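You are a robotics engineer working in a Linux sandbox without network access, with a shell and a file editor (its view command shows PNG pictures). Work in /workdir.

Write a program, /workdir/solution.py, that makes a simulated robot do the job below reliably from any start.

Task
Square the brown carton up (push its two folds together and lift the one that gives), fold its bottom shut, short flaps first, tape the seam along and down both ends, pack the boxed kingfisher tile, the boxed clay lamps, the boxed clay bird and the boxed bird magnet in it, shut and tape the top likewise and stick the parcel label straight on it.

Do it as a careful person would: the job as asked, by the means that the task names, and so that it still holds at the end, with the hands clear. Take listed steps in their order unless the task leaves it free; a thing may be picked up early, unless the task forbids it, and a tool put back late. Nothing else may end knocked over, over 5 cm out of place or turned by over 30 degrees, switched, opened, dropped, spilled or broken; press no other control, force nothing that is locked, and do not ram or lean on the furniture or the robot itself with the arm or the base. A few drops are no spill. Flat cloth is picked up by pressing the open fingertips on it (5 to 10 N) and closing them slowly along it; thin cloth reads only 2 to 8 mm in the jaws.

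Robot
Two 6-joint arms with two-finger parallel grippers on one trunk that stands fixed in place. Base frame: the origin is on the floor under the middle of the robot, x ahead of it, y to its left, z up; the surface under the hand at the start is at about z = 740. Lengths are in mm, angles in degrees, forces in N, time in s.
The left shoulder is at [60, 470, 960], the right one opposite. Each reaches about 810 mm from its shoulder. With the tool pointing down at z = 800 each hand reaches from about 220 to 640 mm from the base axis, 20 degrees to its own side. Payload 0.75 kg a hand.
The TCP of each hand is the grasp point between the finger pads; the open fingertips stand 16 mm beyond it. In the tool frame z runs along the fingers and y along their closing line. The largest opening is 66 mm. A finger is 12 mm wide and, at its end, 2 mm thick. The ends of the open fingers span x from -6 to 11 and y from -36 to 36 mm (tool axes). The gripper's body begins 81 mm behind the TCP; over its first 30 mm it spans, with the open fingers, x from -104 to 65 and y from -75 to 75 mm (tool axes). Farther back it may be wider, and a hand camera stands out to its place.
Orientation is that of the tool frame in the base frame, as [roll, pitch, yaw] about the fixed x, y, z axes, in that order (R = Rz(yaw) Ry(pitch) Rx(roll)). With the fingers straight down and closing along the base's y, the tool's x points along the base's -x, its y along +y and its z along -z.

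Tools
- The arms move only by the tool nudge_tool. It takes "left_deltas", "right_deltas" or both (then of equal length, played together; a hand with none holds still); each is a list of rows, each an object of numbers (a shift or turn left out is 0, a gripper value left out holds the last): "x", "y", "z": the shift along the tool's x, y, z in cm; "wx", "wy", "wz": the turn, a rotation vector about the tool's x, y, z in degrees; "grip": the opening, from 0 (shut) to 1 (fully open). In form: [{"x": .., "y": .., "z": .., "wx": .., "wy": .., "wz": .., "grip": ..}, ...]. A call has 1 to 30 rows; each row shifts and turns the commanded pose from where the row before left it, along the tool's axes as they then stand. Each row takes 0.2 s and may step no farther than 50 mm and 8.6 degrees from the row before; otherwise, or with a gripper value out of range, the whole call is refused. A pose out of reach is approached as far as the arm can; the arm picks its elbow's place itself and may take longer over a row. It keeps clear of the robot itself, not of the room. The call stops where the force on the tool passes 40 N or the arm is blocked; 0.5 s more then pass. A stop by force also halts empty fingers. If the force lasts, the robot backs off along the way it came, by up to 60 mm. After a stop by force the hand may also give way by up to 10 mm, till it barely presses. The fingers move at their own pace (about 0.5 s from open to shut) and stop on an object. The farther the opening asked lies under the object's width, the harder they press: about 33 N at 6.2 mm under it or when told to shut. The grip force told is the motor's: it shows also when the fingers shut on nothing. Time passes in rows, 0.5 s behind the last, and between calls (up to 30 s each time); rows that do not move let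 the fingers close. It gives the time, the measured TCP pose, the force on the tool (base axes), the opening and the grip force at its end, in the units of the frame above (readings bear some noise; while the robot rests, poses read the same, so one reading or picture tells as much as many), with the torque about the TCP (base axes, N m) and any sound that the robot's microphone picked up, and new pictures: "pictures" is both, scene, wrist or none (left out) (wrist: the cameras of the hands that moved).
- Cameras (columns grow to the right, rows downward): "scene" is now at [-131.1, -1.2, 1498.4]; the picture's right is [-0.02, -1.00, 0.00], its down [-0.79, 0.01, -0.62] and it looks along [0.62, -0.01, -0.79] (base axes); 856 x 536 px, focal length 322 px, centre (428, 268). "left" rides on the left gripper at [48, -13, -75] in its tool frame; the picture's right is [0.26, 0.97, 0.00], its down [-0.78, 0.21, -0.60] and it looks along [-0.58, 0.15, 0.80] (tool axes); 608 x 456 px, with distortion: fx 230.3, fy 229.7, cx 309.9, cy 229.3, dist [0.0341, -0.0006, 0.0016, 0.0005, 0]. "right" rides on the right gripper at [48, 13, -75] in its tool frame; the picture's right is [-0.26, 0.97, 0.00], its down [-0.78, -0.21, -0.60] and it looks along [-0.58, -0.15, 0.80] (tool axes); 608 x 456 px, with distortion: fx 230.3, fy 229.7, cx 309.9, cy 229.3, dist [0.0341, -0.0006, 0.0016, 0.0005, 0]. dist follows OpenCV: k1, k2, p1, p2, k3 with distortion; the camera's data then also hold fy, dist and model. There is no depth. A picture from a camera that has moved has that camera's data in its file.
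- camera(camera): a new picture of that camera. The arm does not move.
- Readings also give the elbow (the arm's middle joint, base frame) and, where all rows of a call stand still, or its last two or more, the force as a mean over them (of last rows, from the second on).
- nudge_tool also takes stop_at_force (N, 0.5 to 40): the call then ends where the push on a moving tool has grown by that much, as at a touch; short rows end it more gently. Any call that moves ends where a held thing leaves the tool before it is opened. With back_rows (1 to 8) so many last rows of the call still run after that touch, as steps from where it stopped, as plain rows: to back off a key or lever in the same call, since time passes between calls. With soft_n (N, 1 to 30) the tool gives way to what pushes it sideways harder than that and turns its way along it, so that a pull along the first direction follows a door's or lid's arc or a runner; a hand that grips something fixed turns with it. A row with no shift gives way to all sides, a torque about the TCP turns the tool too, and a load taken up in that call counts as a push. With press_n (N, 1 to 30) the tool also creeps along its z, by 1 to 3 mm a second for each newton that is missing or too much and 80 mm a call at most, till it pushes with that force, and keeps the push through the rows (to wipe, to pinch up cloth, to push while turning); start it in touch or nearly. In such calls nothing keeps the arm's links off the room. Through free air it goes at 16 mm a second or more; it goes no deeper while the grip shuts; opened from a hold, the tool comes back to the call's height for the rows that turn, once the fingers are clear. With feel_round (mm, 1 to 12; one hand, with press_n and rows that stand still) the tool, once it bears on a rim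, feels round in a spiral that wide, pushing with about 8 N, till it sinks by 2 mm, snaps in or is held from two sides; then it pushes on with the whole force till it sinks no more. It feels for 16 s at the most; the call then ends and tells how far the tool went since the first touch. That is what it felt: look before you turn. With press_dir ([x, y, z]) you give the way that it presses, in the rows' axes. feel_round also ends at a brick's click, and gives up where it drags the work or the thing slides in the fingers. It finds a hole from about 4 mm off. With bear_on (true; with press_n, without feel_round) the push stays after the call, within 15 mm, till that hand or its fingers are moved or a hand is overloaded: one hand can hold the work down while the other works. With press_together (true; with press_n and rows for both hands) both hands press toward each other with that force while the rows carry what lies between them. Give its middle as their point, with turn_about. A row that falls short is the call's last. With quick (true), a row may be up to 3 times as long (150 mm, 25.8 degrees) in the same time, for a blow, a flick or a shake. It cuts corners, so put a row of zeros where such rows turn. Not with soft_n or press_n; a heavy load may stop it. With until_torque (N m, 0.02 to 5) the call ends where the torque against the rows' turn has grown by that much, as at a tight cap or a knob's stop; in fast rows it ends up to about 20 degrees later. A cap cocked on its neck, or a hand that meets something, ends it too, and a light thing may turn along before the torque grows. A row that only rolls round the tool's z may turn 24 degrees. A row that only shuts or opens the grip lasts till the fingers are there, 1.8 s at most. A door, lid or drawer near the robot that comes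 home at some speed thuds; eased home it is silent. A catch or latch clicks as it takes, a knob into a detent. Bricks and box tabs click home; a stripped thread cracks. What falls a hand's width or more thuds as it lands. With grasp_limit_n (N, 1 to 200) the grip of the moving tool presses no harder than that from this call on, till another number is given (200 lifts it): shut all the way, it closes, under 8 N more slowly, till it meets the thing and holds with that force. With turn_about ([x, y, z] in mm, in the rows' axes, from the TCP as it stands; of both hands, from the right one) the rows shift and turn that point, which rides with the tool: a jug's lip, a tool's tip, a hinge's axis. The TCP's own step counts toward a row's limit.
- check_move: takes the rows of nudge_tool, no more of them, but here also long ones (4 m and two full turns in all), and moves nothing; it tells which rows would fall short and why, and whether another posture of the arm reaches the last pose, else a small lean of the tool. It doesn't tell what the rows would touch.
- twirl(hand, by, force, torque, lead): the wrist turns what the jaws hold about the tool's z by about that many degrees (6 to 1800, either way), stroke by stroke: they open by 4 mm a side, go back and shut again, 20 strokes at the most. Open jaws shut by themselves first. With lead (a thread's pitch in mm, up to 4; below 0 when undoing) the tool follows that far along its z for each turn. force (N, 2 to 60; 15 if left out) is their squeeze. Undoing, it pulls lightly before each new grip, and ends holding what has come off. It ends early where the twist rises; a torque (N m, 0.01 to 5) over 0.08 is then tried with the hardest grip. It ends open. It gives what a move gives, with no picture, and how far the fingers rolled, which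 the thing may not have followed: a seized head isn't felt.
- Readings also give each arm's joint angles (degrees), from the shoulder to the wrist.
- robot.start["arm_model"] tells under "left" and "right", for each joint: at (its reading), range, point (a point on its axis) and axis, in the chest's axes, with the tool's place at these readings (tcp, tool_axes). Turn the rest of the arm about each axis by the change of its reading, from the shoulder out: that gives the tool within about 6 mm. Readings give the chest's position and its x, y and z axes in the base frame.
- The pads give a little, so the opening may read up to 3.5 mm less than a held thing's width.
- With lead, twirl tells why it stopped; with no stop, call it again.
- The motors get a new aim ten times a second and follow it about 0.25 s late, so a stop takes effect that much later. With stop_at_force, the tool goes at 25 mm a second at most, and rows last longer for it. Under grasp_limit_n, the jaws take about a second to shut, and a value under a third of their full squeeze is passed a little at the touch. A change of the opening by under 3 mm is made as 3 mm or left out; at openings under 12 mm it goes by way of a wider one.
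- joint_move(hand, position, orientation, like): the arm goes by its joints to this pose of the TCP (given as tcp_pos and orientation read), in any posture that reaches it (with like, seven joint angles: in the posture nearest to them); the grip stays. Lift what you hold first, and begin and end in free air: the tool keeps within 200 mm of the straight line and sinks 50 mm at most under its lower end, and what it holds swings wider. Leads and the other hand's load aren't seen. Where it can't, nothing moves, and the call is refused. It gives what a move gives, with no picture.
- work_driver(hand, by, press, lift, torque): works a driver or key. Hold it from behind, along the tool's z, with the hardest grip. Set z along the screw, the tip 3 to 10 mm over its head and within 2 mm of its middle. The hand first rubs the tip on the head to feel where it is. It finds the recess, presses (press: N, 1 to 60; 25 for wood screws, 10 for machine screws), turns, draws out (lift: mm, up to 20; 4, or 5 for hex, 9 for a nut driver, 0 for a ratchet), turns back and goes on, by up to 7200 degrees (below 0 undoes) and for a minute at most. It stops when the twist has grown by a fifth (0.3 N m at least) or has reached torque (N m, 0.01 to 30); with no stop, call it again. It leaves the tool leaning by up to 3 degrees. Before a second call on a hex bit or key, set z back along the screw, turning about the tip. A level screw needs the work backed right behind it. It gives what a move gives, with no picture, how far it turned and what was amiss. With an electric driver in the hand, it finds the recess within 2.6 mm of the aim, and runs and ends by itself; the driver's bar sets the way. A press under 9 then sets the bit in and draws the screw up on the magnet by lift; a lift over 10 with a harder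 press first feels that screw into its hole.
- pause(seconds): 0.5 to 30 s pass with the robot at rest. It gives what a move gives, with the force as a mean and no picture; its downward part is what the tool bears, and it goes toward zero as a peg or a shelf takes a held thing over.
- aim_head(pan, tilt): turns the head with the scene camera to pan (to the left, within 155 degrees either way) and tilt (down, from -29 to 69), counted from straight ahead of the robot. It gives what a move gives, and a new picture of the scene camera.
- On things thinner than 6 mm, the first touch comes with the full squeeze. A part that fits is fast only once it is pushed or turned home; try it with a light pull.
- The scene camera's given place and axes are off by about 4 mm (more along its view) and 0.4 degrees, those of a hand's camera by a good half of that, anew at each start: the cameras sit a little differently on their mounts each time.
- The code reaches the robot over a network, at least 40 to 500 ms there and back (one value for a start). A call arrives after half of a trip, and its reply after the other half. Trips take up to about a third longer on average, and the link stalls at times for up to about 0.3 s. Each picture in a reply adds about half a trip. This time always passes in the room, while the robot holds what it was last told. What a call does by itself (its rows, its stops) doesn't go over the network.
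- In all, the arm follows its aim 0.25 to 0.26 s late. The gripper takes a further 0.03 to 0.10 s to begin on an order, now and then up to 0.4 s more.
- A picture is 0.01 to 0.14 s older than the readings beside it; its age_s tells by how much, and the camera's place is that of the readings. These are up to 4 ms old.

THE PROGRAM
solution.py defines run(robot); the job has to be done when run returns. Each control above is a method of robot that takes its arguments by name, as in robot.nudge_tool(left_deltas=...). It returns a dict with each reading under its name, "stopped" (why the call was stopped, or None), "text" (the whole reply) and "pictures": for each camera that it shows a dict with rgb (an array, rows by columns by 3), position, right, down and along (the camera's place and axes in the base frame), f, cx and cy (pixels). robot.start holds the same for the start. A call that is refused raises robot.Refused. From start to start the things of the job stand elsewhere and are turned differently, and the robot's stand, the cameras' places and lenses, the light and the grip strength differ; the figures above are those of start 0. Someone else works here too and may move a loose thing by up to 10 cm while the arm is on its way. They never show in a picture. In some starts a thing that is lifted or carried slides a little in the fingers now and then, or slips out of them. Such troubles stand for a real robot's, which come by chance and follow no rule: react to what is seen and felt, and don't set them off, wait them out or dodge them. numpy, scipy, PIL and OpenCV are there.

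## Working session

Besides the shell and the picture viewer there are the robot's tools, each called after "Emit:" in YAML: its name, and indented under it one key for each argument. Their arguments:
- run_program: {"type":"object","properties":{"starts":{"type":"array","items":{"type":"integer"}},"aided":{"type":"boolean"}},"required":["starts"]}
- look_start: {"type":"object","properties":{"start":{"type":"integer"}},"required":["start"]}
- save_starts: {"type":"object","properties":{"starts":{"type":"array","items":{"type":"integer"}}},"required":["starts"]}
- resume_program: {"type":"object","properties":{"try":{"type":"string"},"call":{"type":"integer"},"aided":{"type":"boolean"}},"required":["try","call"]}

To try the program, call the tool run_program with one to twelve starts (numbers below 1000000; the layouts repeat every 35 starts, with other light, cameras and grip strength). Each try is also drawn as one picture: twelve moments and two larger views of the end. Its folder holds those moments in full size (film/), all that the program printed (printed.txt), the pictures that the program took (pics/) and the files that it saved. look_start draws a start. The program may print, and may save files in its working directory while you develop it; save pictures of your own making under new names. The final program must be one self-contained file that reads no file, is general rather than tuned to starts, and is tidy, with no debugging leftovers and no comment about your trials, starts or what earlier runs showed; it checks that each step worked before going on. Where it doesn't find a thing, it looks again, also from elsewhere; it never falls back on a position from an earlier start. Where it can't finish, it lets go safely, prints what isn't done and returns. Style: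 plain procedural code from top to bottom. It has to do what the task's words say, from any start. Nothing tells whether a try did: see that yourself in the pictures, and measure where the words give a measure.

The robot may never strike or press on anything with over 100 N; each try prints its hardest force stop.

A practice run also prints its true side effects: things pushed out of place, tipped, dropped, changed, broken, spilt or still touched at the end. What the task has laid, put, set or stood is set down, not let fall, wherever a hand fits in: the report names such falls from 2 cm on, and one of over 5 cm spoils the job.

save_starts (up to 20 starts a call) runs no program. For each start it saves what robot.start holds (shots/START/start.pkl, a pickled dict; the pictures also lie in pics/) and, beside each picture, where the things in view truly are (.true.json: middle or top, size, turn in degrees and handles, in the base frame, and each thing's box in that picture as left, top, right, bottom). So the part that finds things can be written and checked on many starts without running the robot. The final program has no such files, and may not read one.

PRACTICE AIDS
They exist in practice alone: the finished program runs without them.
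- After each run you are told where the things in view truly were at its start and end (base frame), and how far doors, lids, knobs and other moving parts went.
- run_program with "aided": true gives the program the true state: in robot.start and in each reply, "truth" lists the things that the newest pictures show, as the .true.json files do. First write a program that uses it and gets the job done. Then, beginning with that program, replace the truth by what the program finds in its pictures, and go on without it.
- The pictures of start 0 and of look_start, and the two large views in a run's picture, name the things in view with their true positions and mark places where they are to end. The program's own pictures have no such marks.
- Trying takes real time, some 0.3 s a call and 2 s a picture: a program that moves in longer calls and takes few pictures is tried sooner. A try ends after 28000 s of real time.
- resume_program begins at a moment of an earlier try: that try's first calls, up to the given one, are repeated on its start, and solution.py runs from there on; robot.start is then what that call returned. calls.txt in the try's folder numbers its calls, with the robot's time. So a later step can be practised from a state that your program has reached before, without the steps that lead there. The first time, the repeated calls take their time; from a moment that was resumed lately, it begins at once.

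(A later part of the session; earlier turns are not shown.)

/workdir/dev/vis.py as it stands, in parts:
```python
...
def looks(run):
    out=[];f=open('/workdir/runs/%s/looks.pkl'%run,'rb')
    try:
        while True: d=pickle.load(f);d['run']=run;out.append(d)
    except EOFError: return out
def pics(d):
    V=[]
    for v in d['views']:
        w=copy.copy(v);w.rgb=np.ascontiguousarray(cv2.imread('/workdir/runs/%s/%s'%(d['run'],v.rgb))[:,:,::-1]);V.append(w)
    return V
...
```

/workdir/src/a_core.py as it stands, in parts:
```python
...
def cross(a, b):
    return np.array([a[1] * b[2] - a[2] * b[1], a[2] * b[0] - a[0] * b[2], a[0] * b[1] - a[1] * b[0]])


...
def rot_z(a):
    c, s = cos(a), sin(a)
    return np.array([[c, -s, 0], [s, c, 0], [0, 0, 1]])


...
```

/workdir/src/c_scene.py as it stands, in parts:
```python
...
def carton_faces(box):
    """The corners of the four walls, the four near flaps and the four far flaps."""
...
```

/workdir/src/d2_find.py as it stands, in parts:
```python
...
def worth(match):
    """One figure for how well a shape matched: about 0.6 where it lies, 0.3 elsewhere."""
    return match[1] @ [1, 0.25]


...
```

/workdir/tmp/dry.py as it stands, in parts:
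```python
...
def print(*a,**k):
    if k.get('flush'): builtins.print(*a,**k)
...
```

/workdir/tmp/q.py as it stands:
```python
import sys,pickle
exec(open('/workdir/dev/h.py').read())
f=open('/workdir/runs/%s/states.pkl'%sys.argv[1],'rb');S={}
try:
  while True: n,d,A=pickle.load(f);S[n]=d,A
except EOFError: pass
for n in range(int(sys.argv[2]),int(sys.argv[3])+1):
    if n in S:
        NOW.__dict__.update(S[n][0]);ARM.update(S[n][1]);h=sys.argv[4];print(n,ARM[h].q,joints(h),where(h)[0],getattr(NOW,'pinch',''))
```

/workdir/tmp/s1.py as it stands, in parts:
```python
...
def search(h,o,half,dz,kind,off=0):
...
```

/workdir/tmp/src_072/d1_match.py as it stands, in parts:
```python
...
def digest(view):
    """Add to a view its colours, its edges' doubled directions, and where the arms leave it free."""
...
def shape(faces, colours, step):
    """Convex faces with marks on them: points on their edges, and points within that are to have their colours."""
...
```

View /workdir/tmp/a.png

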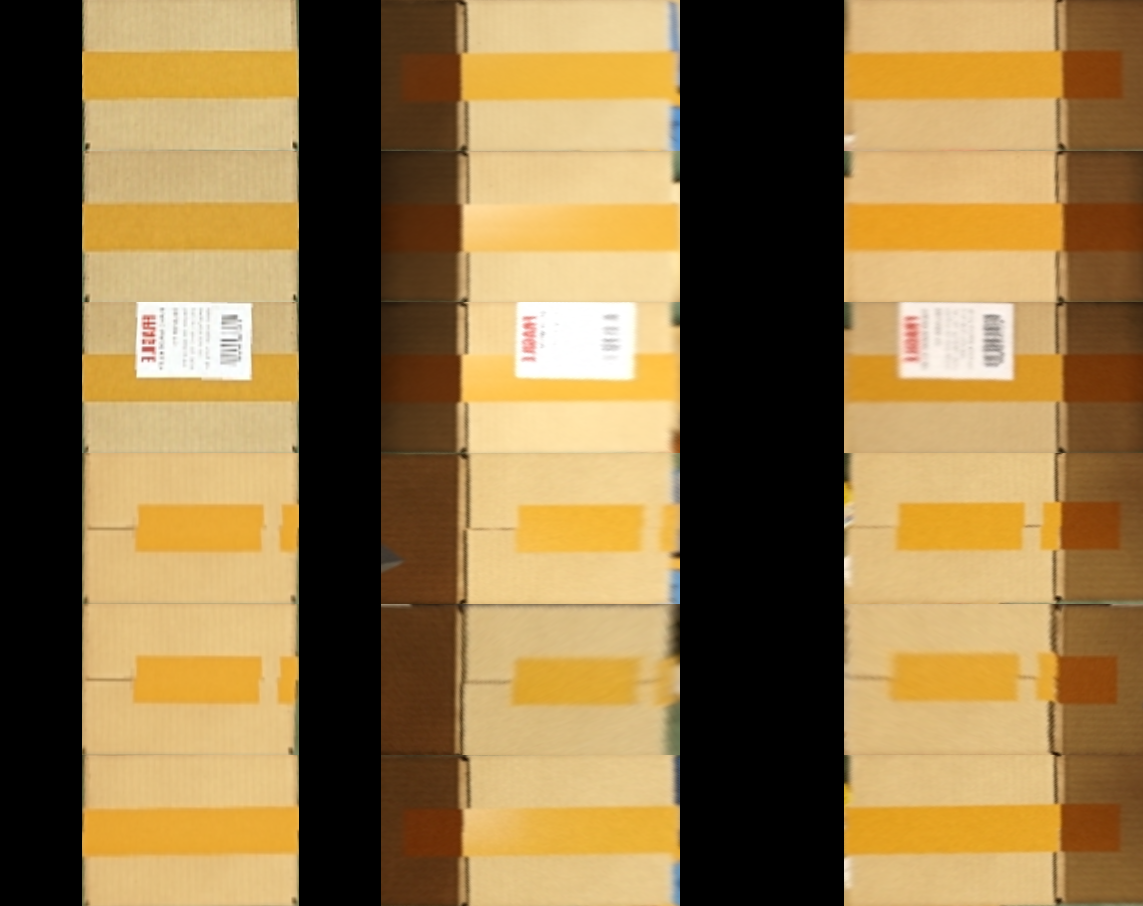

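```bash
cd /workdir && python3 - <<'E'
import re,glob,numpy as np
for f in sorted(glob.glob('runs/07[123]*/log.txt')):
    L=open(f).read().split('\n');s=''
    for l in L:
        m=re.match(r'\s*(\d+) (find_carton\w*) (bottom up|upright).* at \[ *(-?\d+) +(-?\d+)\] (-?\d+) .*err \[ *(\S+) +(\S+?) *\] (\S+)',l)
        if m and -45<int(m[6])<-28:
            a=np.radians(int(m[6]));e=np.array([np.cos(a),np.sin(a)]);r=np.array([float(m[7]),float(m[8])])
            s+=' %s%s:%.0f,%.0f,%.0f'%(m[1],m[3][0],r@e,r@[-e[1],e[0]],float(m[9]))
        elif 'held gun' in l and float(re.search(r'pitch (\S+)',l)[1])<20: s+=' |gun|'
    if s: print(f[5:-8],s)
E
sed -n 1,135p src/d1_match.py
```

```text
071_start1  146b:5,-0,-0 151b:8,0,-1 |gun| 175b:9,1,0 220b:7,1,-0 225b:7,0,-0 432u:4,-0,1 437u:6,-0,1
071_start26  136b:2,-2,1
071_start30  133b:4,2,-1 138b:4,2,-1 |gun| 163b:0,1,1 208b:4,2,-0 213b:3,2,-0
071_start4  173b:-0,-1,0 178b:-0,-3,-0 |gun| 203b:-1,-2,0 248b:0,-1,-0 253b:0,-0,0
072_start12  128b:-4,1,2 133b:-5,2,0 |gun| 158b:-6,2,0 203b:-6,3,1 208b:-5,2,1 461u:-4,1,1 466u:-5,1,1 |gun| 493u:-5,-0,1
072_start30  156b:2,5,3 161b:3,8,3 |gun| 187b:5,3,1
072_start4  151b:-5,-2,1 156b:-5,-3,-0 |gun| 181b:-5,-3,0 226b:-5,-2,0 231b:-5,-2,2 453u:-5,-3,-0 458u:-5,-3,-1 |gun| 486u:-3,-3,-0 531u:-5,-2,-0 537u:-6,-2,0
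073_start39  154b:-5,-1,2 159b:-5,-2,0 |gun| 186b:-3,-1,0 275b:-7,-0,2 279b:-11,-1,-0 |gun| 309b:1,-1,0 354b:-8,-1,-0 359b:-4,-1,1 575u:-6,-1,0 580u:-6,-2,0 |gun| 607u:-5,-2,0 659u:-7,-2,1 663u:-6,-2,1 |gun| 688u:-4,-3,0 738u:-6,-2,0 742u:-6,-2,0 |gun| 767u:-5,-2,0 818u:-7,-2,1 822u:-6,-2,1 |gun| 849u:-5,-3,0
073_start45  319b:-1,1,0 324b:-2,1,0 |gun| 353b:4,2,1
073_start47  126b:-3,2,2 131b:-5,2,1 154b:-2,4,0 158b:-2,4,0 |gun| 183b:-4,3,1
073_start48  140b:5,5,1 145b:5,5,1 |gun| 172b:2,6,-0 218b:3,7,1 223b:5,6,2 470u:4,4,0 475u:5,4,1 |gun| 502u:4,6,0 548u:5,6,1 554u:5,5,1
073_start61  135b:-3,0,0 140b:-7,-0,-0 |gun| 166b:4,1,1
073_start65  129b:-2,1,0 134b:-1,0,0 |gun| 158b:4,2,0 222b:7,2,0 226b:-3,1,0 230b:-1,1,-0 260b:-7,2,1 268b:-7,1,1 272b:-8,1,0 298b:-6,1,1 302b:-6,1,1 |gun| 326b:3,1,1 414b:-6,2,1 418b:-9,1,0 |gun| 443b:5,2,-0


# ---------------------------------------------------------------- matching shapes to pictures

COLOURS = {"teal": (155, 195, 0.17, 1, 0.15, 1), "red": (-15, 18, 0.35, 1, 0.15, 1), "yellow": (44, 62, 0.55, 1, 0.25, 1),
           "white": (-60, 300, 0, 0.2, 0.55, 1), "grey": (-60, 300, 0, 0.22, 0, 0.62), "blue": (198, 230, 0.33, 1, 0.15, 1),
           "orange": (18, 46, 0.62, 1, 0.25, 1), "card": (22, 52, 0.25, 0.8, 0.15, 1)}  # ranges of hue, saturation, value


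def digest(view):
    """Add to a view its colours, its edges' doubled directions, and where the arms leave it free."""
    rgb = cv2.GaussianBlur(view.rgb.astype(np.float32) / 255, (0, 0), 0.6)
    view.hsv = cv2.cvtColor(rgb, cv2.COLOR_RGB2HSV)
    view.hsv[..., 0] -= 360 * (view.hsv[..., 0] > 300)
    arms = np.zeros(rgb.shape[:2], np.uint8)
    for hand, (q, width) in view.arms.items():
        middles, sizes = balls(hand, q, width)
        middles, sizes = np.vstack([middles, np.linspace(SHOULDER[hand], links(hand, q)[2], 6)]), np.r_[sizes, [55] * 6]
        for pixel, depth, size in zip(project(view, middles), (middles - view.eye) @ view.axes[:, 2], sizes):
            if depth > 15 and np.abs(pixel).max() < 3000:
                cv2.circle(arms, tuple(map(int, pixel)), int(view.focal[0] * (size * 1.3 + 10) / depth), 1, -1)
    dark = (view.hsv[..., 2] < 0.14) | (view.hsv[..., 2] < 0.42) & (view.hsv[..., 1] < 0.33) & (np.abs(view.hsv[..., 0] - 105) > 40)
    view.free = 1 - cv2.dilate(cv2.morphologyEx(arms * dark, cv2.MORPH_OPEN, np.ones((2, 2))), np.ones((5, 5))).astype(np.float32)
    gx, gy = [cv2.Sobel(np.log(rgb + 0.12), -1, dx, 1 - dx, scale=1 / 8) for dx in (1, 0)]
    xx, yy, xy = (gx * gx).mean(2), (gy * gy).mean(2), (gx * gy).mean(2)
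    steep = np.sqrt(xx + yy) + 1e-6
    view.layers = {("edges", 0): np.dstack([yy - xx, -2 * xy]) * (view.free / steep / (steep + 0.05))[..., None], ("free", 0): view.free}
    return view


def look(*names):
    return [digest(picture(name)) for name in names]


def sample(view, name, pixels, blur=0):
    """The edges, the free share or a colour's share at rows of pixels, blurred by about so many pixels."""
    level = int(np.clip(np.round(np.log2(blur + 1e-3)) + 1, 0, 6))
    if (name, 0) not in view.layers:
        view.layers[name, 0] = cv2.inRange(view.hsv, COLOURS[name][::2], COLOURS[name][1::2]) * view.free / 255
    if (name, level) not in view.layers:
        view.layers[name, level] = cv2.GaussianBlur(view.layers[name, 0], (0, 0), 2 ** (level - 1))
    return cv2.remap(view.layers[name, level], np.clip(pixels, -9, 9999).astype(np.float32), None, cv2.INTER_LINEAR)


def outline(corners, step):
    """Points along the sides of a polygon, and the side's direction at each."""
    sides = np.roll(corners, -1, 0) - corners
    lengths = np.linalg.norm(sides, axis=1)
    count = int(lengths.sum() / step) + 1
    side, share = np.divmod(np.interp((np.arange(count) + 0.5) / count * lengths.sum(), np.r_[0, np.cumsum(lengths)], np.arange(len(sides) + 1)), 1)
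    side = side.astype(int)
    return corners[side] + sides[side] * share[:, None], sides[side] / lengths[side, None]


def shape(faces, colours, step):
    """Convex faces with marks on them: points on their edges, and points within that are to have their colours."""
    faces, colours = [np.asarray(face, float) for face in faces], np.broadcast_to(colours, len(faces))
    edges, within = [outline(face, step) for face in faces], {}
    for face, colour in zip(faces, colours):
        for share in (0.85, 0.5) if colour else ():
            within.setdefault(colour, []).append(outline(face.mean(0) + (face - face.mean(0)) * share, step * 2)[0])
    points, along = map(np.vstack, zip(*edges))
    return SimpleNamespace(faces=faces, marks={"edges": points, **{name: np.vstack(p) for name, p in within.items()}}, along=along)


def in_sight(eye, points, faces):
    """Which points no face hides from the eye."""
    seen, lines = np.ones(len(points), bool), points - eye
    for face in faces:
        sides = np.roll(face, -1, 0) - face
        normal = unit(cross(sides[0], sides[1]))
        inward = np.cross(normal, sides) / np.linalg.norm(sides, axis=1, keepdims=True)
        height, beyond = (eye - face[0]) @ normal, (points - face[0]) @ normal
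        behind = np.flatnonzero(beyond * np.sign(height) < -0.4)
        through = eye + lines[behind] * (height / (height - beyond[behind]))[:, None]
        seen[behind[(through @ inward.T - (face * inward).sum(1)).min(1) > -0.5]] = False
    return seen


def edge_support(view, points, along, shifts, blur):
    """For each shift and each point: how well the picture has an edge there that runs the given way."""
    way = project(view, points + along) - project(view, points)
    double = 2 * np.arctan2(way[:, 1], way[:, 0])
    return (sample(view, "edges", project(view, points + shifts[:, None]), blur) * np.column_stack([np.cos(double), np.sin(double)])).sum(2)


def visible(views, model, pose):
    return [{name: in_sight((view.eye - pose[0]) @ pose[1], points, model.faces) for name, points in model.marks.items()} for view in views]


def support(views, model, pose, sight, shifts, blur):
    """For each shift of a posed shape: the edge and the colour found at its marks; and how many of each are in view."""
    found, counts = np.zeros((2, len(shifts))), np.zeros(2)
    for view, seen in zip(views, sight):
        pixels = blur * view.focal[0] / np.linalg.norm(pose[0] - view.eye)
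        for name, points in model.marks.items():
            if seen[name].any():
                points, kind = pose[0] + points[seen[name]] @ pose[1].T, int(name != "edges")
                if kind:
                    found[1] += sample(view, name, project(view, points + shifts[:, None]), pixels).sum(1)
                else:
                    found[0] += edge_support(view, points, model.along[seen[name]] @ pose[1].T, shifts, pixels).sum(1) * max(1, pixels / 2) ** 0.7
                counts[kind] += sample(view, "free", project(view, points[None])).sum()
    return found, counts


def fit(views, model, pose, reach, swing, plane=np.eye(3), coarse=None):
    """Shift a shape within a plane and turn it there, from coarse to fine, till it matches the views.

    Gives its pose, and the shares of its edges and of its colours that the views show.
    """
    size, step = np.linalg.norm(model.marks["edges"], axis=1).mean(), min(max(reach / 5, 2), 8 + reach / 60)
    weights = np.array([1, 0.4 * len(model.marks["edges"]) / max(1, sum(map(len, model.marks.values())) - len(model.marks["edges"]))])
    best, used = [(0, pose)], coarse or views
    while step > 0.25:
        across, turns = np.arange(-round(reach / step), round(reach / step) + 1) * step, int(np.ceil(np.radians(swing) * size / step))
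        shifts, found = np.stack(np.meshgrid(across, across, 0), -1).reshape(-1, 3) @ plane.T, []
        for _, (p, rotation) in best:
            sights = {}
            for angle in np.linspace(-swing, swing, 2 * turns + 1):
                turned, key = (p, turn(plane[:, 2] * angle) @ rotation), round(angle / 40)
                sights[key] = sights.get(key) or visible(used, model, turned)
                worth = weights @ support(used, model, turned, sights[key], shifts, step * 0.55)[0]
                found += [(worth[k], (p + shifts[k], turned[1])) for k in np.argsort(-worth)[:1 + len(shifts) // 300]]
        best = []
        for worth, (p, rotation) in sorted(found, key=lambda item: -item[0])[:300]:
            if len(best) < step - 1.5 * bool(best) and all(np.linalg.norm(p - q) + np.linalg.norm(rotation - r) * size > 3 * step for _, (q, r) in best) or not best:
                best.append((worth, (p, rotation)))
        used, step = views, step / 2
        reach, swing = 2 * step, min(swing, np.degrees(2 * step / size))
    pose = best[0][1]
    found, counts = support(views, model, pose, visible(views, model, pose), np.zeros((1, 3)), 0.5)
    return pose, found[:, 0] / (counts + 10)
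```

```bash
cd /workdir && sed -n 1,290p src/d2_find.py; sed -n 336,346p src/d2_find.py
```

```text
# ---------------------------------------------------------------- the things' shapes

def good_shape(good):
    """A coloured box whose top shows a picture on white and a name on the box's colour."""
    faces, (length, width, height) = list((good_faces(good) - good.middle) @ rot_z(good.az)), good.size / 2
    if good.way:
        return shape(faces, good.colour, 4)
    tops = [oblong(-length, -0.08 * length, -width, width, height), oblong(-0.08 * length, length, -width, width, height)]
    return shape(tops + faces[1:], ["white"] + [good.colour] * 5, 4)


def gun_shape():
    """The ends of the roll, of its hub and of the roller, and the handle."""
    ends = [disc(x, y, side * z, radius) for side in (1, -1) for x, y, z, radius in ((39, 7.5, 24, 55), (39, 7.5, 25, 37), (143.5, -52.5, 25, 14))]
    low, high = oblong(-151, -22, -26, -8, -15), oblong(-151, -22, -26, -8, 15)
    handle = [low, high] + [[low[k - 1], low[k], high[k], high[k - 1]] for k in range(4)]
    return shape(ends + handle, ["orange", "blue", ""] * 2 + ["blue"] * 6, 5)


def label_shape():
    return shape([oblong(-57, 57, -38, 38, 0)], "white", 4)


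def feeder_shape():
    """The label and the top of its feeder."""
    return shape([oblong(-57, 57, -38, 38, 0), oblong(-25, 86, -59, 59, -0.6)], ["white", "grey"], 4)


def carton_shape(box):
    if box.shear < 10:
        return shape([oblong(-102, 42, -126.5, 126.5, 7), oblong(48, 252, -126.5, 126.5, 10.5), oblong(-105, 255, -50, 50, 11)], "card", 9)
    return shape((carton_faces(box) - box.middle) @ rot_z(box.az), "card", 9)


# ---------------------------------------------------------------- finding the things

def worth(match):
    """One figure for how well a shape matched: about 0.6 where it lies, 0.3 elsewhere."""
    return match[1] @ [1, 0.25]


def pose_of(thing):
    return thing.middle, rot_z(thing.az)


def note(thing, pose):
    """Give a thing its new place. Tells how far it has moved."""
    turned, shift = wrap(azimuth(pose[1][:, 0]) - thing.az), np.linalg.norm(pose[0] - thing.middle)
    thing.middle, thing.az = pose[0], thing.az + turned
    return max(shift, 1.5 * abs(turned))


def seek(views, model, thing, swing, reach=130):
    """Match a shape near a thing's last place, or farther off if it fits clearly better there."""
    near = fit(views, model, pose_of(thing), 20, 15)
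    far = fit(views, model, pose_of(thing), reach, swing) if worth(near) < 0.62 else near
    return far if worth(far) > worth(near) + 0.07 else near


def lookout(hand, point, place):
    """Joint angles at which a hand, from a place on its own side, looks at a point."""
    place = place * np.array([1, -MIRROR[hand], 1]) + Y * np.clip(point[1], -100, 200)
    postures = [posture(hand, (place, tool(point - place, x=rot_z(az) @ X) @ rot_y(12))) for az in range(0, 360, 30)]
    return max(postures, key=lambda q: -99 if q is None else min(margin(q), q[4], 30) - np.abs(q - ARM[hand].q).sum() / 50)


def look_from_aside(hands, point, number=0):
    """Take hands out of the scene camera's way, open them and look at a point with all their cameras."""
    place = ((330, 300, 1090), (480, 330, 1060), (300, 170, 1150))[number % 3]
    travel(**{hand: lookout(hand, point, place) for hand in hands}, grip={hand: 66 for hand in hands})
    return look("scene", *hands)


def refind(thing, model, swing, hands, movable, least=0.42):
    """Look for a thing again, from elsewhere too if it doesn't show and hands may move. Tells how far it has moved."""
    NOW.views = look("scene", *hands)
    match = seek(NOW.views, model, thing, swing)
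    for number in range(3 * bool(movable)):
        if worth(match) < least:
            NOW.views = look_from_aside(movable, thing.middle, number)
            match = seek(NOW.views, model, thing, swing, 130 + 80 * number)
    report(thing, match)  # DEV
    if worth(match) < least and movable:
        raise Failed("a thing was not found")
    return note(thing, match[0]) if worth(match) >= least else 0


def discover(views, thing, model, swing):
    """Find a thing within a wide part of the table by the scene view, then closely by the views nearest to it."""
    pose, _ = fit(views[-1:], model, pose_of(thing), 240, swing)
    near = [view for view in views[:-1] if np.all(np.abs(project(view, pose[0]) - view.middle) < view.middle - 40)]
    match = fit(sorted(near, key=lambda view: np.linalg.norm(view.eye - pose[0]))[:6] + views[-1:], model, pose, 8, 6)
    report(thing, match)  # DEV
    if worth(match) > 0.4:
        note(thing, match[0])
    else:
        refind(thing, model, swing, (), HANDS)


def find_all(views):
    """The carton lies ahead, the goods to its left, the gun and the label to its right."""
    views = [digest(view) for view in views]
    NOW.origin, NOW.box = np.array([450, 100]), carton_state([450, 100], -90, "sleeve", 2)
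    discover(views, NOW.box, carton_shape(NOW.box), 30)
    x, y = NOW.origin = NOW.box.middle[:2]
    NOW.edge_height, NOW.gun_place, NOW.packed = FOLD_EDGE, None, {}
    NOW.gun = SimpleNamespace(middle=np.array([x, y - 350, BOARD + 29]), az=0)
    NOW.label = SimpleNamespace(middle=np.array([x, y - 480, BOARD + 75]), az=0)
    NOW.goods = {name: good_state(name, np.array([x, y + 290, BOARD]), 0) for name in GOODS}
    discover(views, NOW.gun, gun_shape(), 45)
    discover(views, NOW.label, feeder_shape(), 45)
    for good in NOW.goods.values():
        discover(views, good, good_shape(good), 180)


def find_gun():
    return refind(NOW.gun, gun_shape(), 60, ["right"], ["right"])


def find_fallen_gun(near):
    """Find the gun that has slipped, on its board or on the table."""
    NOW.views = look_from_aside(HANDS, np.r_[near[:2], TABLE])
    match = max((fit(NOW.views, gun_shape(), (np.r_[near[:2], level + 29], np.eye(3)), 200, 180) for level in (TABLE, BOARD)), key=worth)
    report(NOW.gun, match)  # DEV
    if worth(match) < 0.42:
        raise Failed("the gun was not found")
    note(NOW.gun, match[0])


def find_label():
    return refind(NOW.label, feeder_shape(), 60, ["right"], ["right"])


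def find_good(name):
    return refind(NOW.goods[name], good_shape(NOW.goods[name]), 180, ["left"], ["left"])


def in_carton(point):
    return NOW.box.stance == "upright" and np.all(np.abs((point - NOW.box.middle) @ rot_z(NOW.box.az))[:2] < (LONG, WIDE))


def find_fallen(name, near):
    """Find a good that has slipped or tipped: where it lies, on which of its faces, and on the table or a board."""
    for number in range(3):
        NOW.views, options = look_from_aside(HANDS, np.r_[near[:2], TABLE], number), []
        for way, level in itertools.product(range(4), (TABLE + 3, BOARD)):
            good = good_state(name, np.r_[near[:2], level], 0, way)
            options.append((fit(NOW.views, good_shape(good), pose_of(good), 110 + 70 * number, 90 if way else 180), good))
        others = [other for key, other in {**NOW.packed, **NOW.goods}.items() if key != name] + [NOW.label]
        free = [(match, good) for match, good in options if all(np.linalg.norm((match[0][0] - other.middle)[:2]) > 30 for other in others)]
        match, good = max(free or options, key=lambda option: worth(option[0]))
        report(good, match)  # DEV
        if worth(match) > 0.42 and match[1][0] > 0.25:
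            note(good, match[0])
            NOW.goods[name] = good
            return
    raise Failed("the " + name + " was not found")


def find_flat():
    return refind(NOW.box, carton_shape(NOW.box), 30, HANDS, HANDS)


def match_shear(box, shears, reach):
    """Find the carton's place together with the angle at which its walls stand, first among given angles."""
    pose = pose_of(box)
    for fine in (False, True):
        matches = []
        for box.shear in shears:
            matches.append(fit(NOW.views, carton_shape(box), pose, reach, reach / 2.5))
        best = np.argmax([worth(match) for match in matches])
        box.shear, pose = shears[best], matches[best][0]
        shears, reach = box.shear + (shears[1] - shears[0]) * np.linspace(-0.5, 0.5, 5), 8
    report(box, matches[best])  # DEV
    note(box, pose)
    return worth(matches[best])


def find_sleeve():
    """Find the lying, squared carton. Tells how far the flap to be pinched has moved."""
    before, NOW.views = flap_grip(), look("scene", *HANDS)
    if match_shear(NOW.box, np.arange(50, 115, 12), 35) < 0.4:
        raise Failed("the squared carton was not found")
    return np.linalg.norm(flap_grip() - before)


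def find_stood():
    """Find the carton just stood up, whose walls may not be square yet."""
    NOW.views = look_from_aside(HANDS, lid()[0])
    if match_shear(NOW.box, np.arange(74, 107, 8), 70) < 0.42:
        raise Failed("the carton does not stand")


def match_flap(views, box, k):
    """Set a flap to the angle at which its edges show best."""
    angles, found, before = np.arange(-105, 88 if k > 1 else 135, 1.5), [], box.flaps[k]
    for box.flaps[k] in angles:
        faces, total = carton_faces(box), 0
        points, along = outline(faces[4 + k], 7)
        for view in views:
            seen = in_sight(view.eye, points, faces) & (outside(points, (faces[4 + k, :2].mean(0), rot_z(box.az), 110 * np.eye(3)[int(k < 2)])) > 25)
            if seen.any():
                blur = 1.5 * view.focal[0] / np.linalg.norm(faces[4 + k, 2] - view.eye)
                total += edge_support(view, points[seen], along[seen], np.zeros((1, 3)), blur).sum()
        found.append(total)
    box.flaps[k] = angles[np.argmax(np.array(found) - np.minimum(np.abs(angles - before) / 8, 7))]


def find_carton(movable=HANDS):
    return refind(NOW.box, carton_shape(NOW.box), 45, HANDS, movable)


def find_flaps(*numbers):
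    """Find the carton, and the angles of the flaps that were just bent."""
    box = NOW.box
    find_carton()
    for k in numbers:
        match_flap(NOW.views, box, k)
    note(box, fit(NOW.views, carton_shape(box), pose_of(box), 6, 4)[0])
    report(box)  # DEV


def find_carton_anew(hands):
    """Find the carton after a mishap, which may have left it in the stance before or after the one it was meant to have."""
    box, stances, options = NOW.box, list(STANCES), []
    NOW.views, number = look_from_aside(hands, box.middle + Z * 60), stances.index(box.stance)
    if box.stance == "sleeve":
        options = [carton_state(box.middle, box.az, "sleeve", shear) for shear in (2, 60, 75, 90)] + [carton_state(work_place(), -90, "bottom up")]
    elif box.stance != "bottom up" and not NOW.packed:
        options = [carton_state(box.middle, box.az, stance) for stance in stances[number - 1:number + 2] if stance != box.stance]
    matches = [fit(NOW.views, carton_shape(option), pose_of(option), 130, 45) for option in [box] + options]
    best = np.argmax([worth(match) for match in matches] + 0.04 * np.eye(len(matches))[0])
    NOW.box = box = ([box] + options)[best]
    report(box, matches[best])  # DEV
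    note(box, matches[best][0])
    if not STANCES[box.stance][0] and max(box.flaps[2:]) < 90:
        for k in (2, 3, 0, 1):
            if k > 1 or max(box.flaps[2:]) < 25:
                match_flap(NOW.views, box, k)
        report(box)  # DEV


def in_hand(hand, model, axes, middle, reach, swing):
    """Match a held thing, which may have slid and turned between the pads: its axes and middle in the tool's frame."""
    p, rotation = where(hand)
    plane = rotation[:, [2, 0, 1]]
    match = fit(NOW.views, model, (p + rotation @ middle, rotation @ axes), reach, swing, plane)
    match = fit(NOW.views, model, match[0], 4, 3, match[0][1])
    match = fit(NOW.views, model, match[0], 4, 3, plane)
    return rotation.T @ match[0][1], rotation.T @ (match[0][0] - p), worth(match)


def find_held_gun():
    NOW.views = look("scene", *HANDS)
    axes, middle, found = in_hand("right", gun_shape(), NOW.held.axes, NOW.held.middle, 30, 50)
    if opening("right") < 15:
        raise Failed("the gun has left the hand")
    if found > 0.35:
        grip_gun(axes, middle)
    report_gun(found)  # DEV


def holds_good(name):
    return abs(opening("left") - NOW.goods[name].size[1] + 1.5) < 5


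def find_held_good(name):
    """Note the grip on a good as the newest views show it. Tells how far it has slid."""
    good = NOW.goods[name]
    if not holds_good(name):
        raise Failed("the " + name + " has left the hand")
    axes, middle, found = in_hand("left", good_shape(good), good.grip[1].T, TIP - good.grip[1].T @ good.grip[0], 20, 30)
    before, seen = good.grip, (axes.T @ (TIP - middle), axes.T)
    report_good(name, before, seen, found)  # DEV
    good.grip = seen if found > 0.35 else before
    return np.linalg.norm(good.grip[0] - before[0])


def find_packed(name):
    """See that a good lies where it was set down, else find where it has got to."""
    good, NOW.views = NOW.goods[name], look("scene", "left")
    match = fit(NOW.views[1:], good_shape(good), pose_of(good), 25, 25)
    report(good, match)  # DEV
    if worth(match) > 0.42:
        note(good, match[0])
    else:
        find_fallen(name, lid()[0])



def label_is_straight():
    """Look for the label on the carton's top."""
    top, e, m = lid()
    NOW.views = look_from_aside(HANDS, top)
    note(NOW.box, fit(NOW.views, carton_shape(NOW.box), pose_of(NOW.box), 20, 10)[0])
    match = fit(NOW.views, label_shape(), (lid()[0] - m * 32, rot_z(NOW.box.az)), 35, 25)
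    log("label on top w %.2f" % worth(match), (match[0][0] - lid()[0]) @ rot_z(NOW.box.az), wrap(azimuth(match[0][1][:, 0]) - NOW.box.az));dump("end", NOW.views)  # DEV
    return worth(match) > 0.4 and abs(wrap(azimuth(match[0][1][:, 0]) - NOW.box.az)) < 6
```

```bash
cd /workdir && cat dev/vis.py; cat > tmp/t1.py <<'E'
exec(open('/workdir/dev/vis.py').read())
for run in sys.argv[1:]:
  s=''
  for d in looks(run):
    if d['kind']!='find_carton' or not -45<d['thing'].az<-28 or d['thing'].stance!='bottom up': continue
    V=[digest(v) for v in pics(d)];box=d['thing'];t=d['truth']['brown carton'];e=rot_z(box.az)@X
    m=rot_z(t['yaw']+90)@X;c=min((np.array(t['centre'])+k*m*WIDE for k in(1,-1)),key=lambda x:np.linalg.norm((x-box.middle)[:2]))
    s+='\n %d sh%.0f/%.0f'%(d['n'],box.shear,d['truth']['brown carton left wall']['now'])
    for sh,legs in((box.shear,1),(90,1),(90,0)):
        box.shear=sh;F=(carton_faces(box)-box.middle)@rot_z(box.az);r=fit(V,shape(F if legs else F[:8],'card',9),d['match'][0],15,8)
        s+='  | %.0f %.0f w%.2f'%((r[0][0]-c)[:2]@e[:2],(r[0][0]-c)[:2]@cross(Z,e)[:2],worth(r))
  print(run,s)
E
python3 tmp/t1.py 073_start61 073_start45 073_start65 073_start39
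```

```text
# offline vision harness
exec(open('/workdir/dev/h.py').read())
def looks(run):
    out=[];f=open('/workdir/runs/%s/looks.pkl'%run,'rb')
    try:
        while True: d=pickle.load(f);d['run']=run;out.append(d)
    except EOFError: return out
def pics(d):
    V=[]
    for v in d['views']:
        w=copy.copy(v);w.rgb=np.ascontiguousarray(cv2.imread('/workdir/runs/%s/%s'%(d['run'],v.rgb))[:,:,::-1]);V.append(w)
    return V
def tgood(d,n):
    t=d['truth']['boxed '+n];return SimpleNamespace(middle=np.array(t['centre'],float),az=t['yaw'])
def draw(view,faces=(),points=None,scale=2,pad=25,size=None,colour=(255,0,255),box=None):
    im=cv2.resize(view.rgb,None,fx=scale,fy=scale,interpolation=cv2.INTER_CUBIC);al=[]
    for f in faces:
        f=np.array(f);P=np.vstack([np.linspace(a,b,8) for a,b in zip(f,np.roll(f,-1,0))]);px=(project(view,P)+.5)*scale-.5;al.append(px)
        if np.abs(px).max()<1e4: cv2.polylines(im,[np.int32(px*16)],True,colour,1,cv2.LINE_AA,4)
    if points is not None and len(points):
        px=(project(view,points)+.5)*scale-.5;al.append(px)
        for p in px[np.abs(px).max(1)<1e4]: cv2.circle(im,tuple(np.int32(p*16)),12,colour,-1,cv2.LINE_AA,4)
    if al and box is None:
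        al=np.vstack(al);lo=np.clip(al.min(0)-pad,0,np.array(im.shape[1::-1])-20).astype(int);hi=np.clip(al.max(0)+pad,lo+20,im.shape[1::-1]).astype(int);im=im[lo[1]:hi[1],lo[0]:hi[0]]
    if size: k=min(size[0]/im.shape[1],size[1]/im.shape[0]);im=cv2.resize(im,None,fx=k,fy=k,interpolation=cv2.INTER_AREA if k<1 else cv2.INTER_CUBIC)
    return im
def sheet(ims,cols,name='/workdir/tmp/a.png'):
    h=max(i.shape[0] for i in ims);w=max(i.shape[1] for i in ims);W=np.zeros((h*((len(ims)+cols-1)//cols),w*cols,3),np.uint8)
    for k,i in enumerate(ims): W[k//cols*h:k//cols*h+i.shape[0],k%cols*w:k%cols*w+i.shape[1]]=i if i.ndim==3 else i[...,None]
    cv2.imwrite(name,W[:,:,::-1])
import json
def shot(s,cam='scene'):
    j=json.load(open(f'/workdir/shots/{s}/pics/000_{cam}.json'));T={t['name']:t for t in json.load(open(f'/workdir/shots/{s}/pics/000_{cam}.true.json'))['things']}
    u,_,w=np.linalg.svd(np.column_stack([j['right'],j['down'],j['along']]))
    return SimpleNamespace(name=cam,rgb=np.ascontiguousarray(cv2.imread(f'/workdir/shots/{s}/pics/000_{cam}.png')[:,:,::-1]),focal=np.array([j['f'],j.get('fy',j['f'])]),middle=np.array([j['cx'],j['cy']]),lens=np.array(j.get('dist',np.zeros(5)),float),eye=np.array(j['position'],float),axes=u@w,arms={}),T
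def ortho(v,mid,az,half,res=1.):
    u,w=np.meshgrid(np.arange(-half[0],half[0],res),np.arange(half[1],-half[1],-res));P=np.stack([u,w,0*u],-1)@rot_z(az).T+mid
    px=project(v,P).astype(np.float32);return cv2.remap(v.rgb,px[...,0],px[...,1],cv2.INTER_CUBIC)
073_start61 
 135 sh88/90  | -2 -1 w0.57  | -3 -0 w0.61  | -3 -1 w0.61
 140 sh88/90  | -6 0 w0.55  | -3 0 w0.60  | -3 0 w0.61
 166 sh88/90  | 4 1 w0.57  | -1 1 w0.60  | -2 -1 w0.62
 219 sh88/87  | -92 124 w0.64  | -91 124 w0.61  | -92 123 w0.64
073_start45 
 319 sh88/90  | -1 1 w0.62  | -1 1 w0.63  | 1 1 w0.68
 324 sh88/90  | -2 1 w0.61  | 1 1 w0.68  | 1 1 w0.72
 353 sh88/90  | 5 1 w0.59  | 2 3 w0.61  | 2 3 w0.61
 399 sh88/92  | -4 -0 w0.53  | -5 -0 w0.58  | -4 -0 w0.62
073_start65 
 129 sh88/90  | -2 1 w0.63  | 0 2 w0.64  | 0 2 w0.66
 134 sh88/90  | -1 0 w0.60  | -0 2 w0.67  | -0 2 w0.69
 158 sh88/90  | 3 2 w0.63  | 0 2 w0.66  | 1 2 w0.66
 222 sh88/92  | -1 2 w0.62  | -3 1 w0.67  | -5 2 w0.69
 226 sh88/92  | -3 1 w0.64  | -6 1 w0.72  | -6 1 w0.76
 230 sh88/92  | -2 2 w0.64  | -5 1 w0.73  | -6 1 w0.77
 239 sh88/92  | -6 -0 w0.62  | -6 -0 w0.67  | -4 1 w0.68
 260 sh88/92  | -7 1 w0.61  | -4 1 w0.66  | -4 1 w0.68
 272 sh88/92  | -8 1 w0.65  | -6 1 w0.71  | -6 1 w0.75
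 285 sh88/91  | -0 1 w0.67  | -2 2 w0.72  | -2 2 w0.73
 298 sh88/91  | -6 1 w0.69  | -4 1 w0.73  | -4 1 w0.76
 302 sh88/91  | -7 1 w0.66  | -4 1 w0.69  | -4 1 w0.71
 326 sh88/91  | 3 1 w0.62  | 3 1 w0.63  | 3 1 w0.65
 372 sh88/92  | 2 1 w0.52  | -7 -1 w0.58  | -7 -1 w0.64
 414 sh88/92  | -7 2 w0.58  | -5 1 w0.64  | -5 1 w0.65
 418 sh88/92  | -9 2 w0.56  | -6 1 w0.60  | -6 1 w0.61
 443 sh88/92  | 5 2 w0.56  | 2 1 w0.58  | 2 1 w0.58
073_start39 
 154 sh88/90  | -5 -2 w0.60  | -5 -1 w0.65  | -6 -1 w0.68
 159 sh88/90  | -7 -2 w0.58  | -5 -1 w0.63  | -4 -1 w0.66
 186 sh88/90  | -3 -1 w0.60  | -6 -2 w0.64  | -6 -1 w0.67
 232 sh88/91  | -7 -1 w0.57  | -7 -1 w0.62  | -7 -1 w0.67
 275 sh88/91  | -7 -0 w0.56  | -6 -1 w0.62  | -7 -1 w0.64
 279 sh88/91  | -11 -0 w0.55  | -8 -1 w0.58  | -8 -1 w0.59
 309 sh88/91  | 1 -1 w0.54  | -6 -1 w0.58  | -6 -1 w0.58
 354 sh88/91  | -8 -1 w0.59  | -5 -1 w0.65  | -5 -1 w0.66
 359 sh88/91  | -5 -2 w0.54  | -6 -2 w0.59  | -6 -2 w0.59
```

```bash
cd /workdir && grep -h "SHORT\|STOPPED\|MISHAP" runs/073_start39/printed.txt runs/073_start48/printed.txt | cut -c1-330 | head -12; sed -n 505p src/e_steps.py; python3 tmp/q.py 073_start39 634 651 right | cut -c1-170; python3 tmp/q.py 073_start39 340 346 right | cut -c1-170;  python3 tmp/q.py 073_start48 306 310 right| cut -c1-170; python3 tmp/q.py 073_start48 306 310 left| cut -c1-170
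```

```text
254 MISHAP the tape does not cover the seam and both ends [('tape_seam', 581)]
tapeB:372 roll:399 splay:425 pack0:453 pack1:482 pack2:508 pack3:534 foldT:559 650 SHORT ["right hand out of reach, approached as far as the arm can: row 3 (row 3: the arm would meet the robot's body; short by 27.0 mm and 0.0 degrees)"]
650 MISHAP a move was stopped: short [('tape_seam', 577), ('return_gun', 505)]
653 SHORT ["right hand out of reach, approached as far as the arm can: row 1 (row 1: the arm would meet the robot's body; short by 23.0 mm and 1.0 degrees)"]
730 SHORT ["right hand out of reach, approached as far as the arm can: row 3 (row 3: the arm would meet the robot's body; short by 20.0 mm and 0.0 degrees)"]
730 MISHAP a move was stopped: short [('tape_seam', 577), ('return_gun', 505)]
809 SHORT ["right hand out of reach, approached as far as the arm can: row 2 (row 2: the arm would meet the robot's body; short by 18.0 mm and 0.0 degrees)"]
809 MISHAP a move was stopped: short [('tape_seam', 577), ('return_gun', 505)]
812 SHORT ["right hand out of reach, approached as far as the arm can: row 1 (row 1: the arm would meet the robot's body; short by 21.0 mm and 1.0 degrees)"]
892 SHORT ["right hand out of reach, approached as far as the arm can: row 2 (row 2: the arm would meet the robot's body; short by 16.0 mm and 0.0 degrees)"]
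892 MISHAP a move was stopped: short [('tape_seam', 577), ('return_gun', 505)]
survey:28 stand:101 foldB:126 tapeB:236 roll:263 309 SHORT ["right hand out of reach, approached as far as the arm can: row 14 (row 14: the arm would meet the robot's body; short by 4.0 mm and 1.0 degrees)"]
    go(right=[shifted("right", Z * 50 - X * 15), shifted("right", Z * 160 - X * 30)])
634 [ 50.3  13.8 109.9  -7.4 -41.1   7.5] [ 50.3  14.  109.6  -7.4 -40.6   7.5] [ 416.4  -14.6 1093.8] 
635 [ 30.3  -3.8 124.5   0.6 -30.7  -0.5] [ 30.3  -3.5 124.9   0.9 -31.3  -0.5] [ 489.8 -220.4 1105.8] 
636 [ 30.3  -3.8 124.5   0.6 -30.7  -0.5] [ 30.2  -3.5 125.    0.4 -31.2  -0.4] [ 489.9 -221.  1105.7] 
637 [ 30.3  -4.9 113.3  -0.2 -13.    0.3] [ 30.2  -4.7 112.9   0.5 -13.   -0.2] [ 508.7 -209.8 1151.2] 
638 [ 30.3  -4.9 113.3  -0.2  13.    0.3] [ 30.3  -4.8 112.9  -0.8  12.7   1.1] [ 484.3 -222.6 1068.4] 
639 [ 30.3  -5.7 106.2  -0.7  19.5   0.8] [ 30.3  -5.7 106.5   0.1  19.5   0.2] [ 489.  -219.7 1107.9] 
640 [30.2 16.9 59.6 -0.1 85.5  0.2] [30.1 17.1 59.5  0.2 85.6  0.1] [ 490.6 -219.3 1108.4] 
641 [30.2 16.9 59.6 -0.1 85.5  0.2] [30.1 17.2 59.4  0.2 85.6  0. ] [ 490.9 -219.6 1108.7] 
642 [  22.6   -7.5  110.6   -5.2   69.4 -145.9] [  22.8   -6.9  110.3   -5.4   69.6 -145.5] [ 379.5 -354.8  998. ] 
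643 [ 39.   -8.3 149.9 -92.9  30.9 -55.3] [ 39.   -8.  149.9 -93.2  31.  -55.2] [ 367.5 -352.8  898. ] 
644 [ 39.   -8.3 149.9 -92.9  30.9 -55.3] [ 39.   -8.  149.9 -93.2  31.  -55.2] [ 367.5 -352.8  898. ] 
645 [ 39.   -8.3 149.9 -92.9  30.9 -55.3] [ 39.   -8.  149.9 -93.2  31.  -55.2] [ 367.5 -352.8  898. ] 
646 [ 39.   -8.3 149.9 -92.9  30.9 -55.3] [ 39.   -8.  149.9 -93.2  31.  -55.2] [ 367.5 -352.8  898. ] 
647 [  40.3   16.9  154.  -129.6   40.8   -9.6] [  40.3   17.1  154.  -129.7   40.8   -9.5] [ 351.7 -354.3  796.5] 
648 [  39.3   24.9  152.2 -135.5   44.9   -2.8] [  39.5   25.   152.6 -135.3   45.2   -2.6] [ 354.9 -356.3  770.8] 
649 [  39.3   24.9  152.2 -135.5   44.9   -2.8] [  39.1   24.9  152.5 -135.7   44.9   -2.5] [ 355.6 -356.9  770.4] 
650 [  42.     8.4  155.8 -120.9   37.3  -18.5] [  42.     8.4  155.8 -120.9   37.3  -18.5] [ 343.2 -355.   823.5] 
651 [  42.     8.4  155.8 -120.9   37.3  -18.5] [  42.2    8.4  155.9 -120.6   37.4  -18.4] [ 342.4 -354.9  823.5] 
340 [ 30.3  -5.7 106.2  -0.7  19.5   0.8] [ 30.3  -5.4 105.9  -0.8  19.9   1.2] [ 490.6 -219.1 1108.7] 
341 [30.2 16.9 59.6 -0.1 85.5  0.2] [30.1 16.9 59.9  0.1 85.3  0.1] [ 490.2 -220.1 1107.7] 
342 [30.2 16.9 59.6 -0.1 85.5  0.2] [30.1 16.9 59.9 -0.1 85.3  0.2] [ 490.6 -220.5 1107.7] 
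343 [  22.5   -7.1  110.2   -5.2   69.4 -146. ] [  22.6   -6.7  110.1   -5.2   69.3 -145.8] [ 381.6 -354.5  997.7] 
344 [ 38.7  -9.3 150.7 -93.   30.6 -55.7] [ 38.6  -9.1 150.8 -93.1  30.5 -55.9] [ 364.4 -356.8  899. ] 
345 [ 38.7  -9.3 150.7 -93.   30.6 -55.7] [ 38.6  -9.1 150.8 -93.1  30.5 -55.9] [ 364.4 -356.8  899. ] 
346 [ 38.7  -9.3 150.7 -93.   30.6 -55.7] [ 38.6  -9.1 150.8 -93.1  30.5 -55.9] [ 364.4 -356.8  899. ] 
306 [ 64.6  23.   81.1  19.5  54.  -43.7] [ 64.6  22.9  81.1  19.8  54.3 -44. ] [241.7  40.3 964.1] 
307 [ 64.8  23.1  81.1  19.4  53.9 -43.3] [ 64.7  23.1  81.1  19.2  54.4 -43.1] [241.4  39.8 961.7] 
308 [ 64.8  26.5  86.5  22.1  45.6 -47.4] [ 64.8  26.2  86.7  22.   45.9 -47.2] [241.1  40.1 909.3] 
309 [ 75.2  29.7  89.    8.8  47.  -29.3] [ 75.2  29.7  89.    8.8  47.  -29.3] [169.5  32.4 855.2] 
310 [ 75.2  29.7  89.    8.8  47.  -29.3] [ 75.8  29.9  88.9   8.9  47.  -29.1] [164.4  34.1 854.2] 
306 [ 48.1  12.8  96.6  19.6  48.  -42.3] [ 48.5  12.4  97.6  19.8  47.3 -42.5] [343.9  74.1 961.9] 
307 [ 48.1  12.7  96.8  19.7  48.  -42.6] [ 48.5  12.5  97.6  19.6  47.4 -42.5] [343.7  74.8 960.4] 
308 [ 48.1  16.9 102.   23.3  39.2 -47.6] [ 48.3  17.1 102.   23.4  39.1 -47.6] [346.   73.4 907.3] 
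309 [ 43.9  34.   82.   12.   51.5 -43.3] [ 43.9  34.   82.   12.   51.5 -43.3] [420.4  77.9 852.3] 
310 [ 43.1  25.1  73.3  10.2  68.9 -40.3] [ 42.9  25.4  73.3   9.7  68.6 -40.2] [421.7  90.4 968.3] 
```

```bash
cd /workdir && sed -n 36,125p runs/073_start48/log.txt | cut -c1-140
```

```text
232 find_carton bottom up sh87 w 0.62 (0.41) at [398  49] -90 moved [-2  1] -0 carton err [6.1 2.1] 0.5 tilt 90
236 tape [100. 100. 100.]
236 == CK tapeB t 448.2
240 find_carton bottom up sh87 w 0.57 (0.35) at [398  49] -92 moved [0 0] -2 carton err [5.6 2.1] -1.1 tilt 90
249 find_carton on its side sh90 w 0.63 (0.44) at [406  47] -90 moved [-2 -1] -0 carton err [8.1 2.8] -0.2 tilt 180
254 find_carton on its side sh90 w 0.57 (0.41) at [406  47] -90 moved [0 0] -0 carton err [8.1 2.2] -0.4 tilt 180
263 find_carton upright sh90 w 0.63 (0.41) at [373  48] -89 moved [-4  0] 1 carton err [6.6 1.8] 0.6 tilt 90
263 == CK roll t 493.8
267 find_carton upright sh90 w 0.62 (0.40) at [371  49] -89 moved [-2  0] 0 carton err [4.6 2.2] 1.1 tilt 90
276 find_carton upright sh90 w 0.61 (0.39) at [382   0] -91 moved [5 0] -1 carton err [6.6 2.3] 0.8 tilt 90
281 find_carton upright sh90 w 0.60 (0.37) at [380   0] -91 moved [-2  0] 0 carton err [4.1 2.8] 1.0 tilt 90
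289 find_carton upright sh90 w 0.68 (0.45) at [383   0] -91 moved [3 0] -0 carton err [7.1 1.8] 0.6 tilt 90
289    flaps [-39.  -40.5   0.    0. ] lB=90 lT=-40 lW=90 rB=90 rT=-40
293 find_carton upright sh90 w 0.65 (0.42) at [384   0] -92 moved [1 0] -0 carton err [8.1 1.8] 0.3 tilt 90
301 find_carton upright sh90 w 0.57 (0.37) at [300  28] -80 moved [-84  28] 12 carton err [8.3 0.1] 1.1 tilt 90
301    flaps [-39.  -40.5  82.5  -1.5] bB=90 lB=90 lT=-40 lW=90 rB=90 rT=-40
306 find_carton upright sh90 w 0.62 (0.39) at [299  28] -80 moved [-1  0] -0 carton err [7.3 0.6] 0.6 tilt 90
309 MISHAP a move was stopped: short
317 find_carton_anew upright sh90 w 0.68 (0.45) at [307  26] -84 moved [ 8 -2] -4 carton err [6.5 2.4] -0.0 tilt 90
317    flaps [-39.  -39.  -49.5 -49.5] bT=-49 fT=-50 lT=-40 lW=90 rT=-40
317 == CK splay t 581.1
318 take kingfisher tile clear 4
322 find_good   w 0.52 (0.41) at [405 244] -79 moved [ 0 -1] 0 r tile err [5.6 2.1] 0.8 tilt 0
333 find_carton upright sh90 w 0.67 (0.47) at [306  26] -84 moved [0 0] 0 carton err [6.  2.4] 0.2 tilt 90
333 held kingfisher tile w 0.74 slid [ 0.6 -0.   7. ] [-0.  -1.4  0. ] g 53.6
343 find_packed   w 0.83 (0.68) at [300  87] 7 moved [1 2] 1 r tile err [6.8 1.9] 1.8 tilt 0
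343 == CK pack0 t 633.7
344 take clay lamps clear 4
348 find_good   w 0.72 (0.51) at [599 246] 170 moved [2 0] 0  lamps err [5.8 4.5] 0.4 tilt 0
361 find_carton upright sh90 w 0.61 (0.43) at [307  26] -84 moved [0 0] -0 carton err [6.5 2.4] -0.0 tilt 90
361 held clay lamps w 0.72 slid [-1.   0.1  2.6] [-0.  -0.9 -0.4] g 49.0
371 find_packed   w 0.86 (0.69) at [311 -36] -175 moved [-2 -2] -1  lamps err [8.4 2.2] 0.1 tilt 0
371 == CK pack1 t 677.4
372 take clay bird clear 4
377 find_good   w 0.54 (0.50) at [497 390] 121 moved [-19  63] 1 y bird err [4.3 2.5] 0.3 tilt 0
377 take clay bird clear 4
381 find_good   w 0.64 (0.53) at [497 390] 121 moved [0 0] 0 y bird err [4.3 3. ] 0.3 tilt 0
394 find_carton upright sh90 w 0.67 (0.48) at [308  25] -84 moved [ 1 -1] 0 carton err [7.5 1.4] 0.4 tilt 90
394 held clay bird w 0.63 slid [-0.5  0.   3.5] [ 0.   0.8 -0. ] g 40.9
404 find_packed   w 0.87 (0.69) at [271  21] 7 moved [-2  0] 1 y bird err [7.5 0.8] 0.9 tilt 0
404 == CK pack2 t 729.7
405 take bird magnet clear 4
409 find_good   w 0.54 (0.43) at [585 415] -91 moved [1 2] 0 magnet err [3. 4.] 0.7 tilt 0
421 find_carton upright sh90 w 0.65 (0.46) at [306  25] -84 moved [-2  0] -0 carton err [6.  1.9] 0.2 tilt 90
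421 held bird magnet w 0.55 slid [-0.1 -0.   4. ] [ 0.  -1.8 -0. ] g 44.7
429 find_packed   w 0.77 (0.63) at [339  31] 5 moved [-2  2] -1 magnet err [5.9 0.9] 0.0 tilt 0
429 == CK pack3 t 769.2
433 find_carton upright sh90 w 0.67 (0.48) at [306  25] -84 moved [0 0] 0 carton err [6.  1.4] 0.4 tilt 90
441 find_carton upright sh90 w 0.72 (0.52) at [306  24] -84 moved [0 0] 0 carton err [5.5 0.9] 0.4 tilt 90
441    flaps [ 85.5  87.  -49.5 -49.5] bT=-49 fT=-50 lB=90 lT=88 lW=90 rB=90 rT=86
445 find_carton upright sh90 w 0.72 (0.51) at [307  25] -83 moved [1 1] 0 carton err [6.5 1.9] 0.8 tilt 90
454 find_carton upright sh90 w 0.67 (0.49) at [306  26] -84 moved [0 1] -0 carton err [6.  2.9] 0.4 tilt 90
454    flaps [85.5 87.  48.  49.5] bB=90 bT=49 fB=90 fT=49 lB=90 lT=88 lW=90 rB=90 rT=87
454 == CK foldT t 827.1
461 find_carton upright sh90 w 0.65 (0.48) at [306  25] -84 moved [0 0] 0 carton err [6.  1.9] 0.4 tilt 90
470 find_carton upright sh90 w 0.66 (0.47) at [386   2] -33 moved [0 2] -0 carton err [5.9 1.1] 0.5 tilt 90
475 find_carton upright sh90 w 0.70 (0.49) at [386   2] -33 moved [0 0] 0 carton err [6.4 1.1] 0.8 tilt 90
484 find_gun   w 0.71 (0.49) at [ 488 -282] -6 moved [-3  0] -1 pe gun err [6. 6.] 1.0 tilt 0
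499 held gun w 0.57 pitch -17.3 true -17.4 grip [-43.2 -17.5   2.3] g 21.8
502 find_carton upright sh90 w 0.73 (0.51) at [386   3] -33 moved [0 0] -0 carton err [6.4 2.6] 0.5 tilt 90
541 held gun w 0.65 pitch 54.9 true 55.1 grip [-66.  -18.2  -5.8] g 21.8
548 find_carton upright sh90 w 0.70 (0.48) at [388   3] -33 moved [2 0] 0 carton err [7.9 2.1] 1.0 tilt 90
554 find_carton upright sh90 w 0.64 (0.43) at [387   3] -33 moved [0 0] 0 carton err [7.4 1.6] 1.0 tilt 90
563 find_carton upright sh90 w 0.62 (0.42) at [376  19] -90 moved [-2  0] 0 carton err [7.1 1.2] 1.0 tilt 90
569 tape [100. 100. 100.]
569 == CK tapeT t 1022.6
575 find_label   w 0.77 (0.54) at [ 489 -416] -5 moved [ 2 -2] 1  label err [12.2  2.2] 0.6 tilt 0
586 find_carton upright sh90 w 0.54 (0.38) at [374  21] -90 moved [0 0] -1 carton err [5.1 2.7] 0.6 tilt 90
588 held label w 0.65 twist 2.0 aside 5.2 err (array([ 8.2,  2. , -1.8]), -1.0, 43) box az -90.4
609 == CK label t 1088.0
615 label on top w 0.91 [  3.1 -37.3   0. ] 0.4640670946525347
615 == CK check t 1095.8
```

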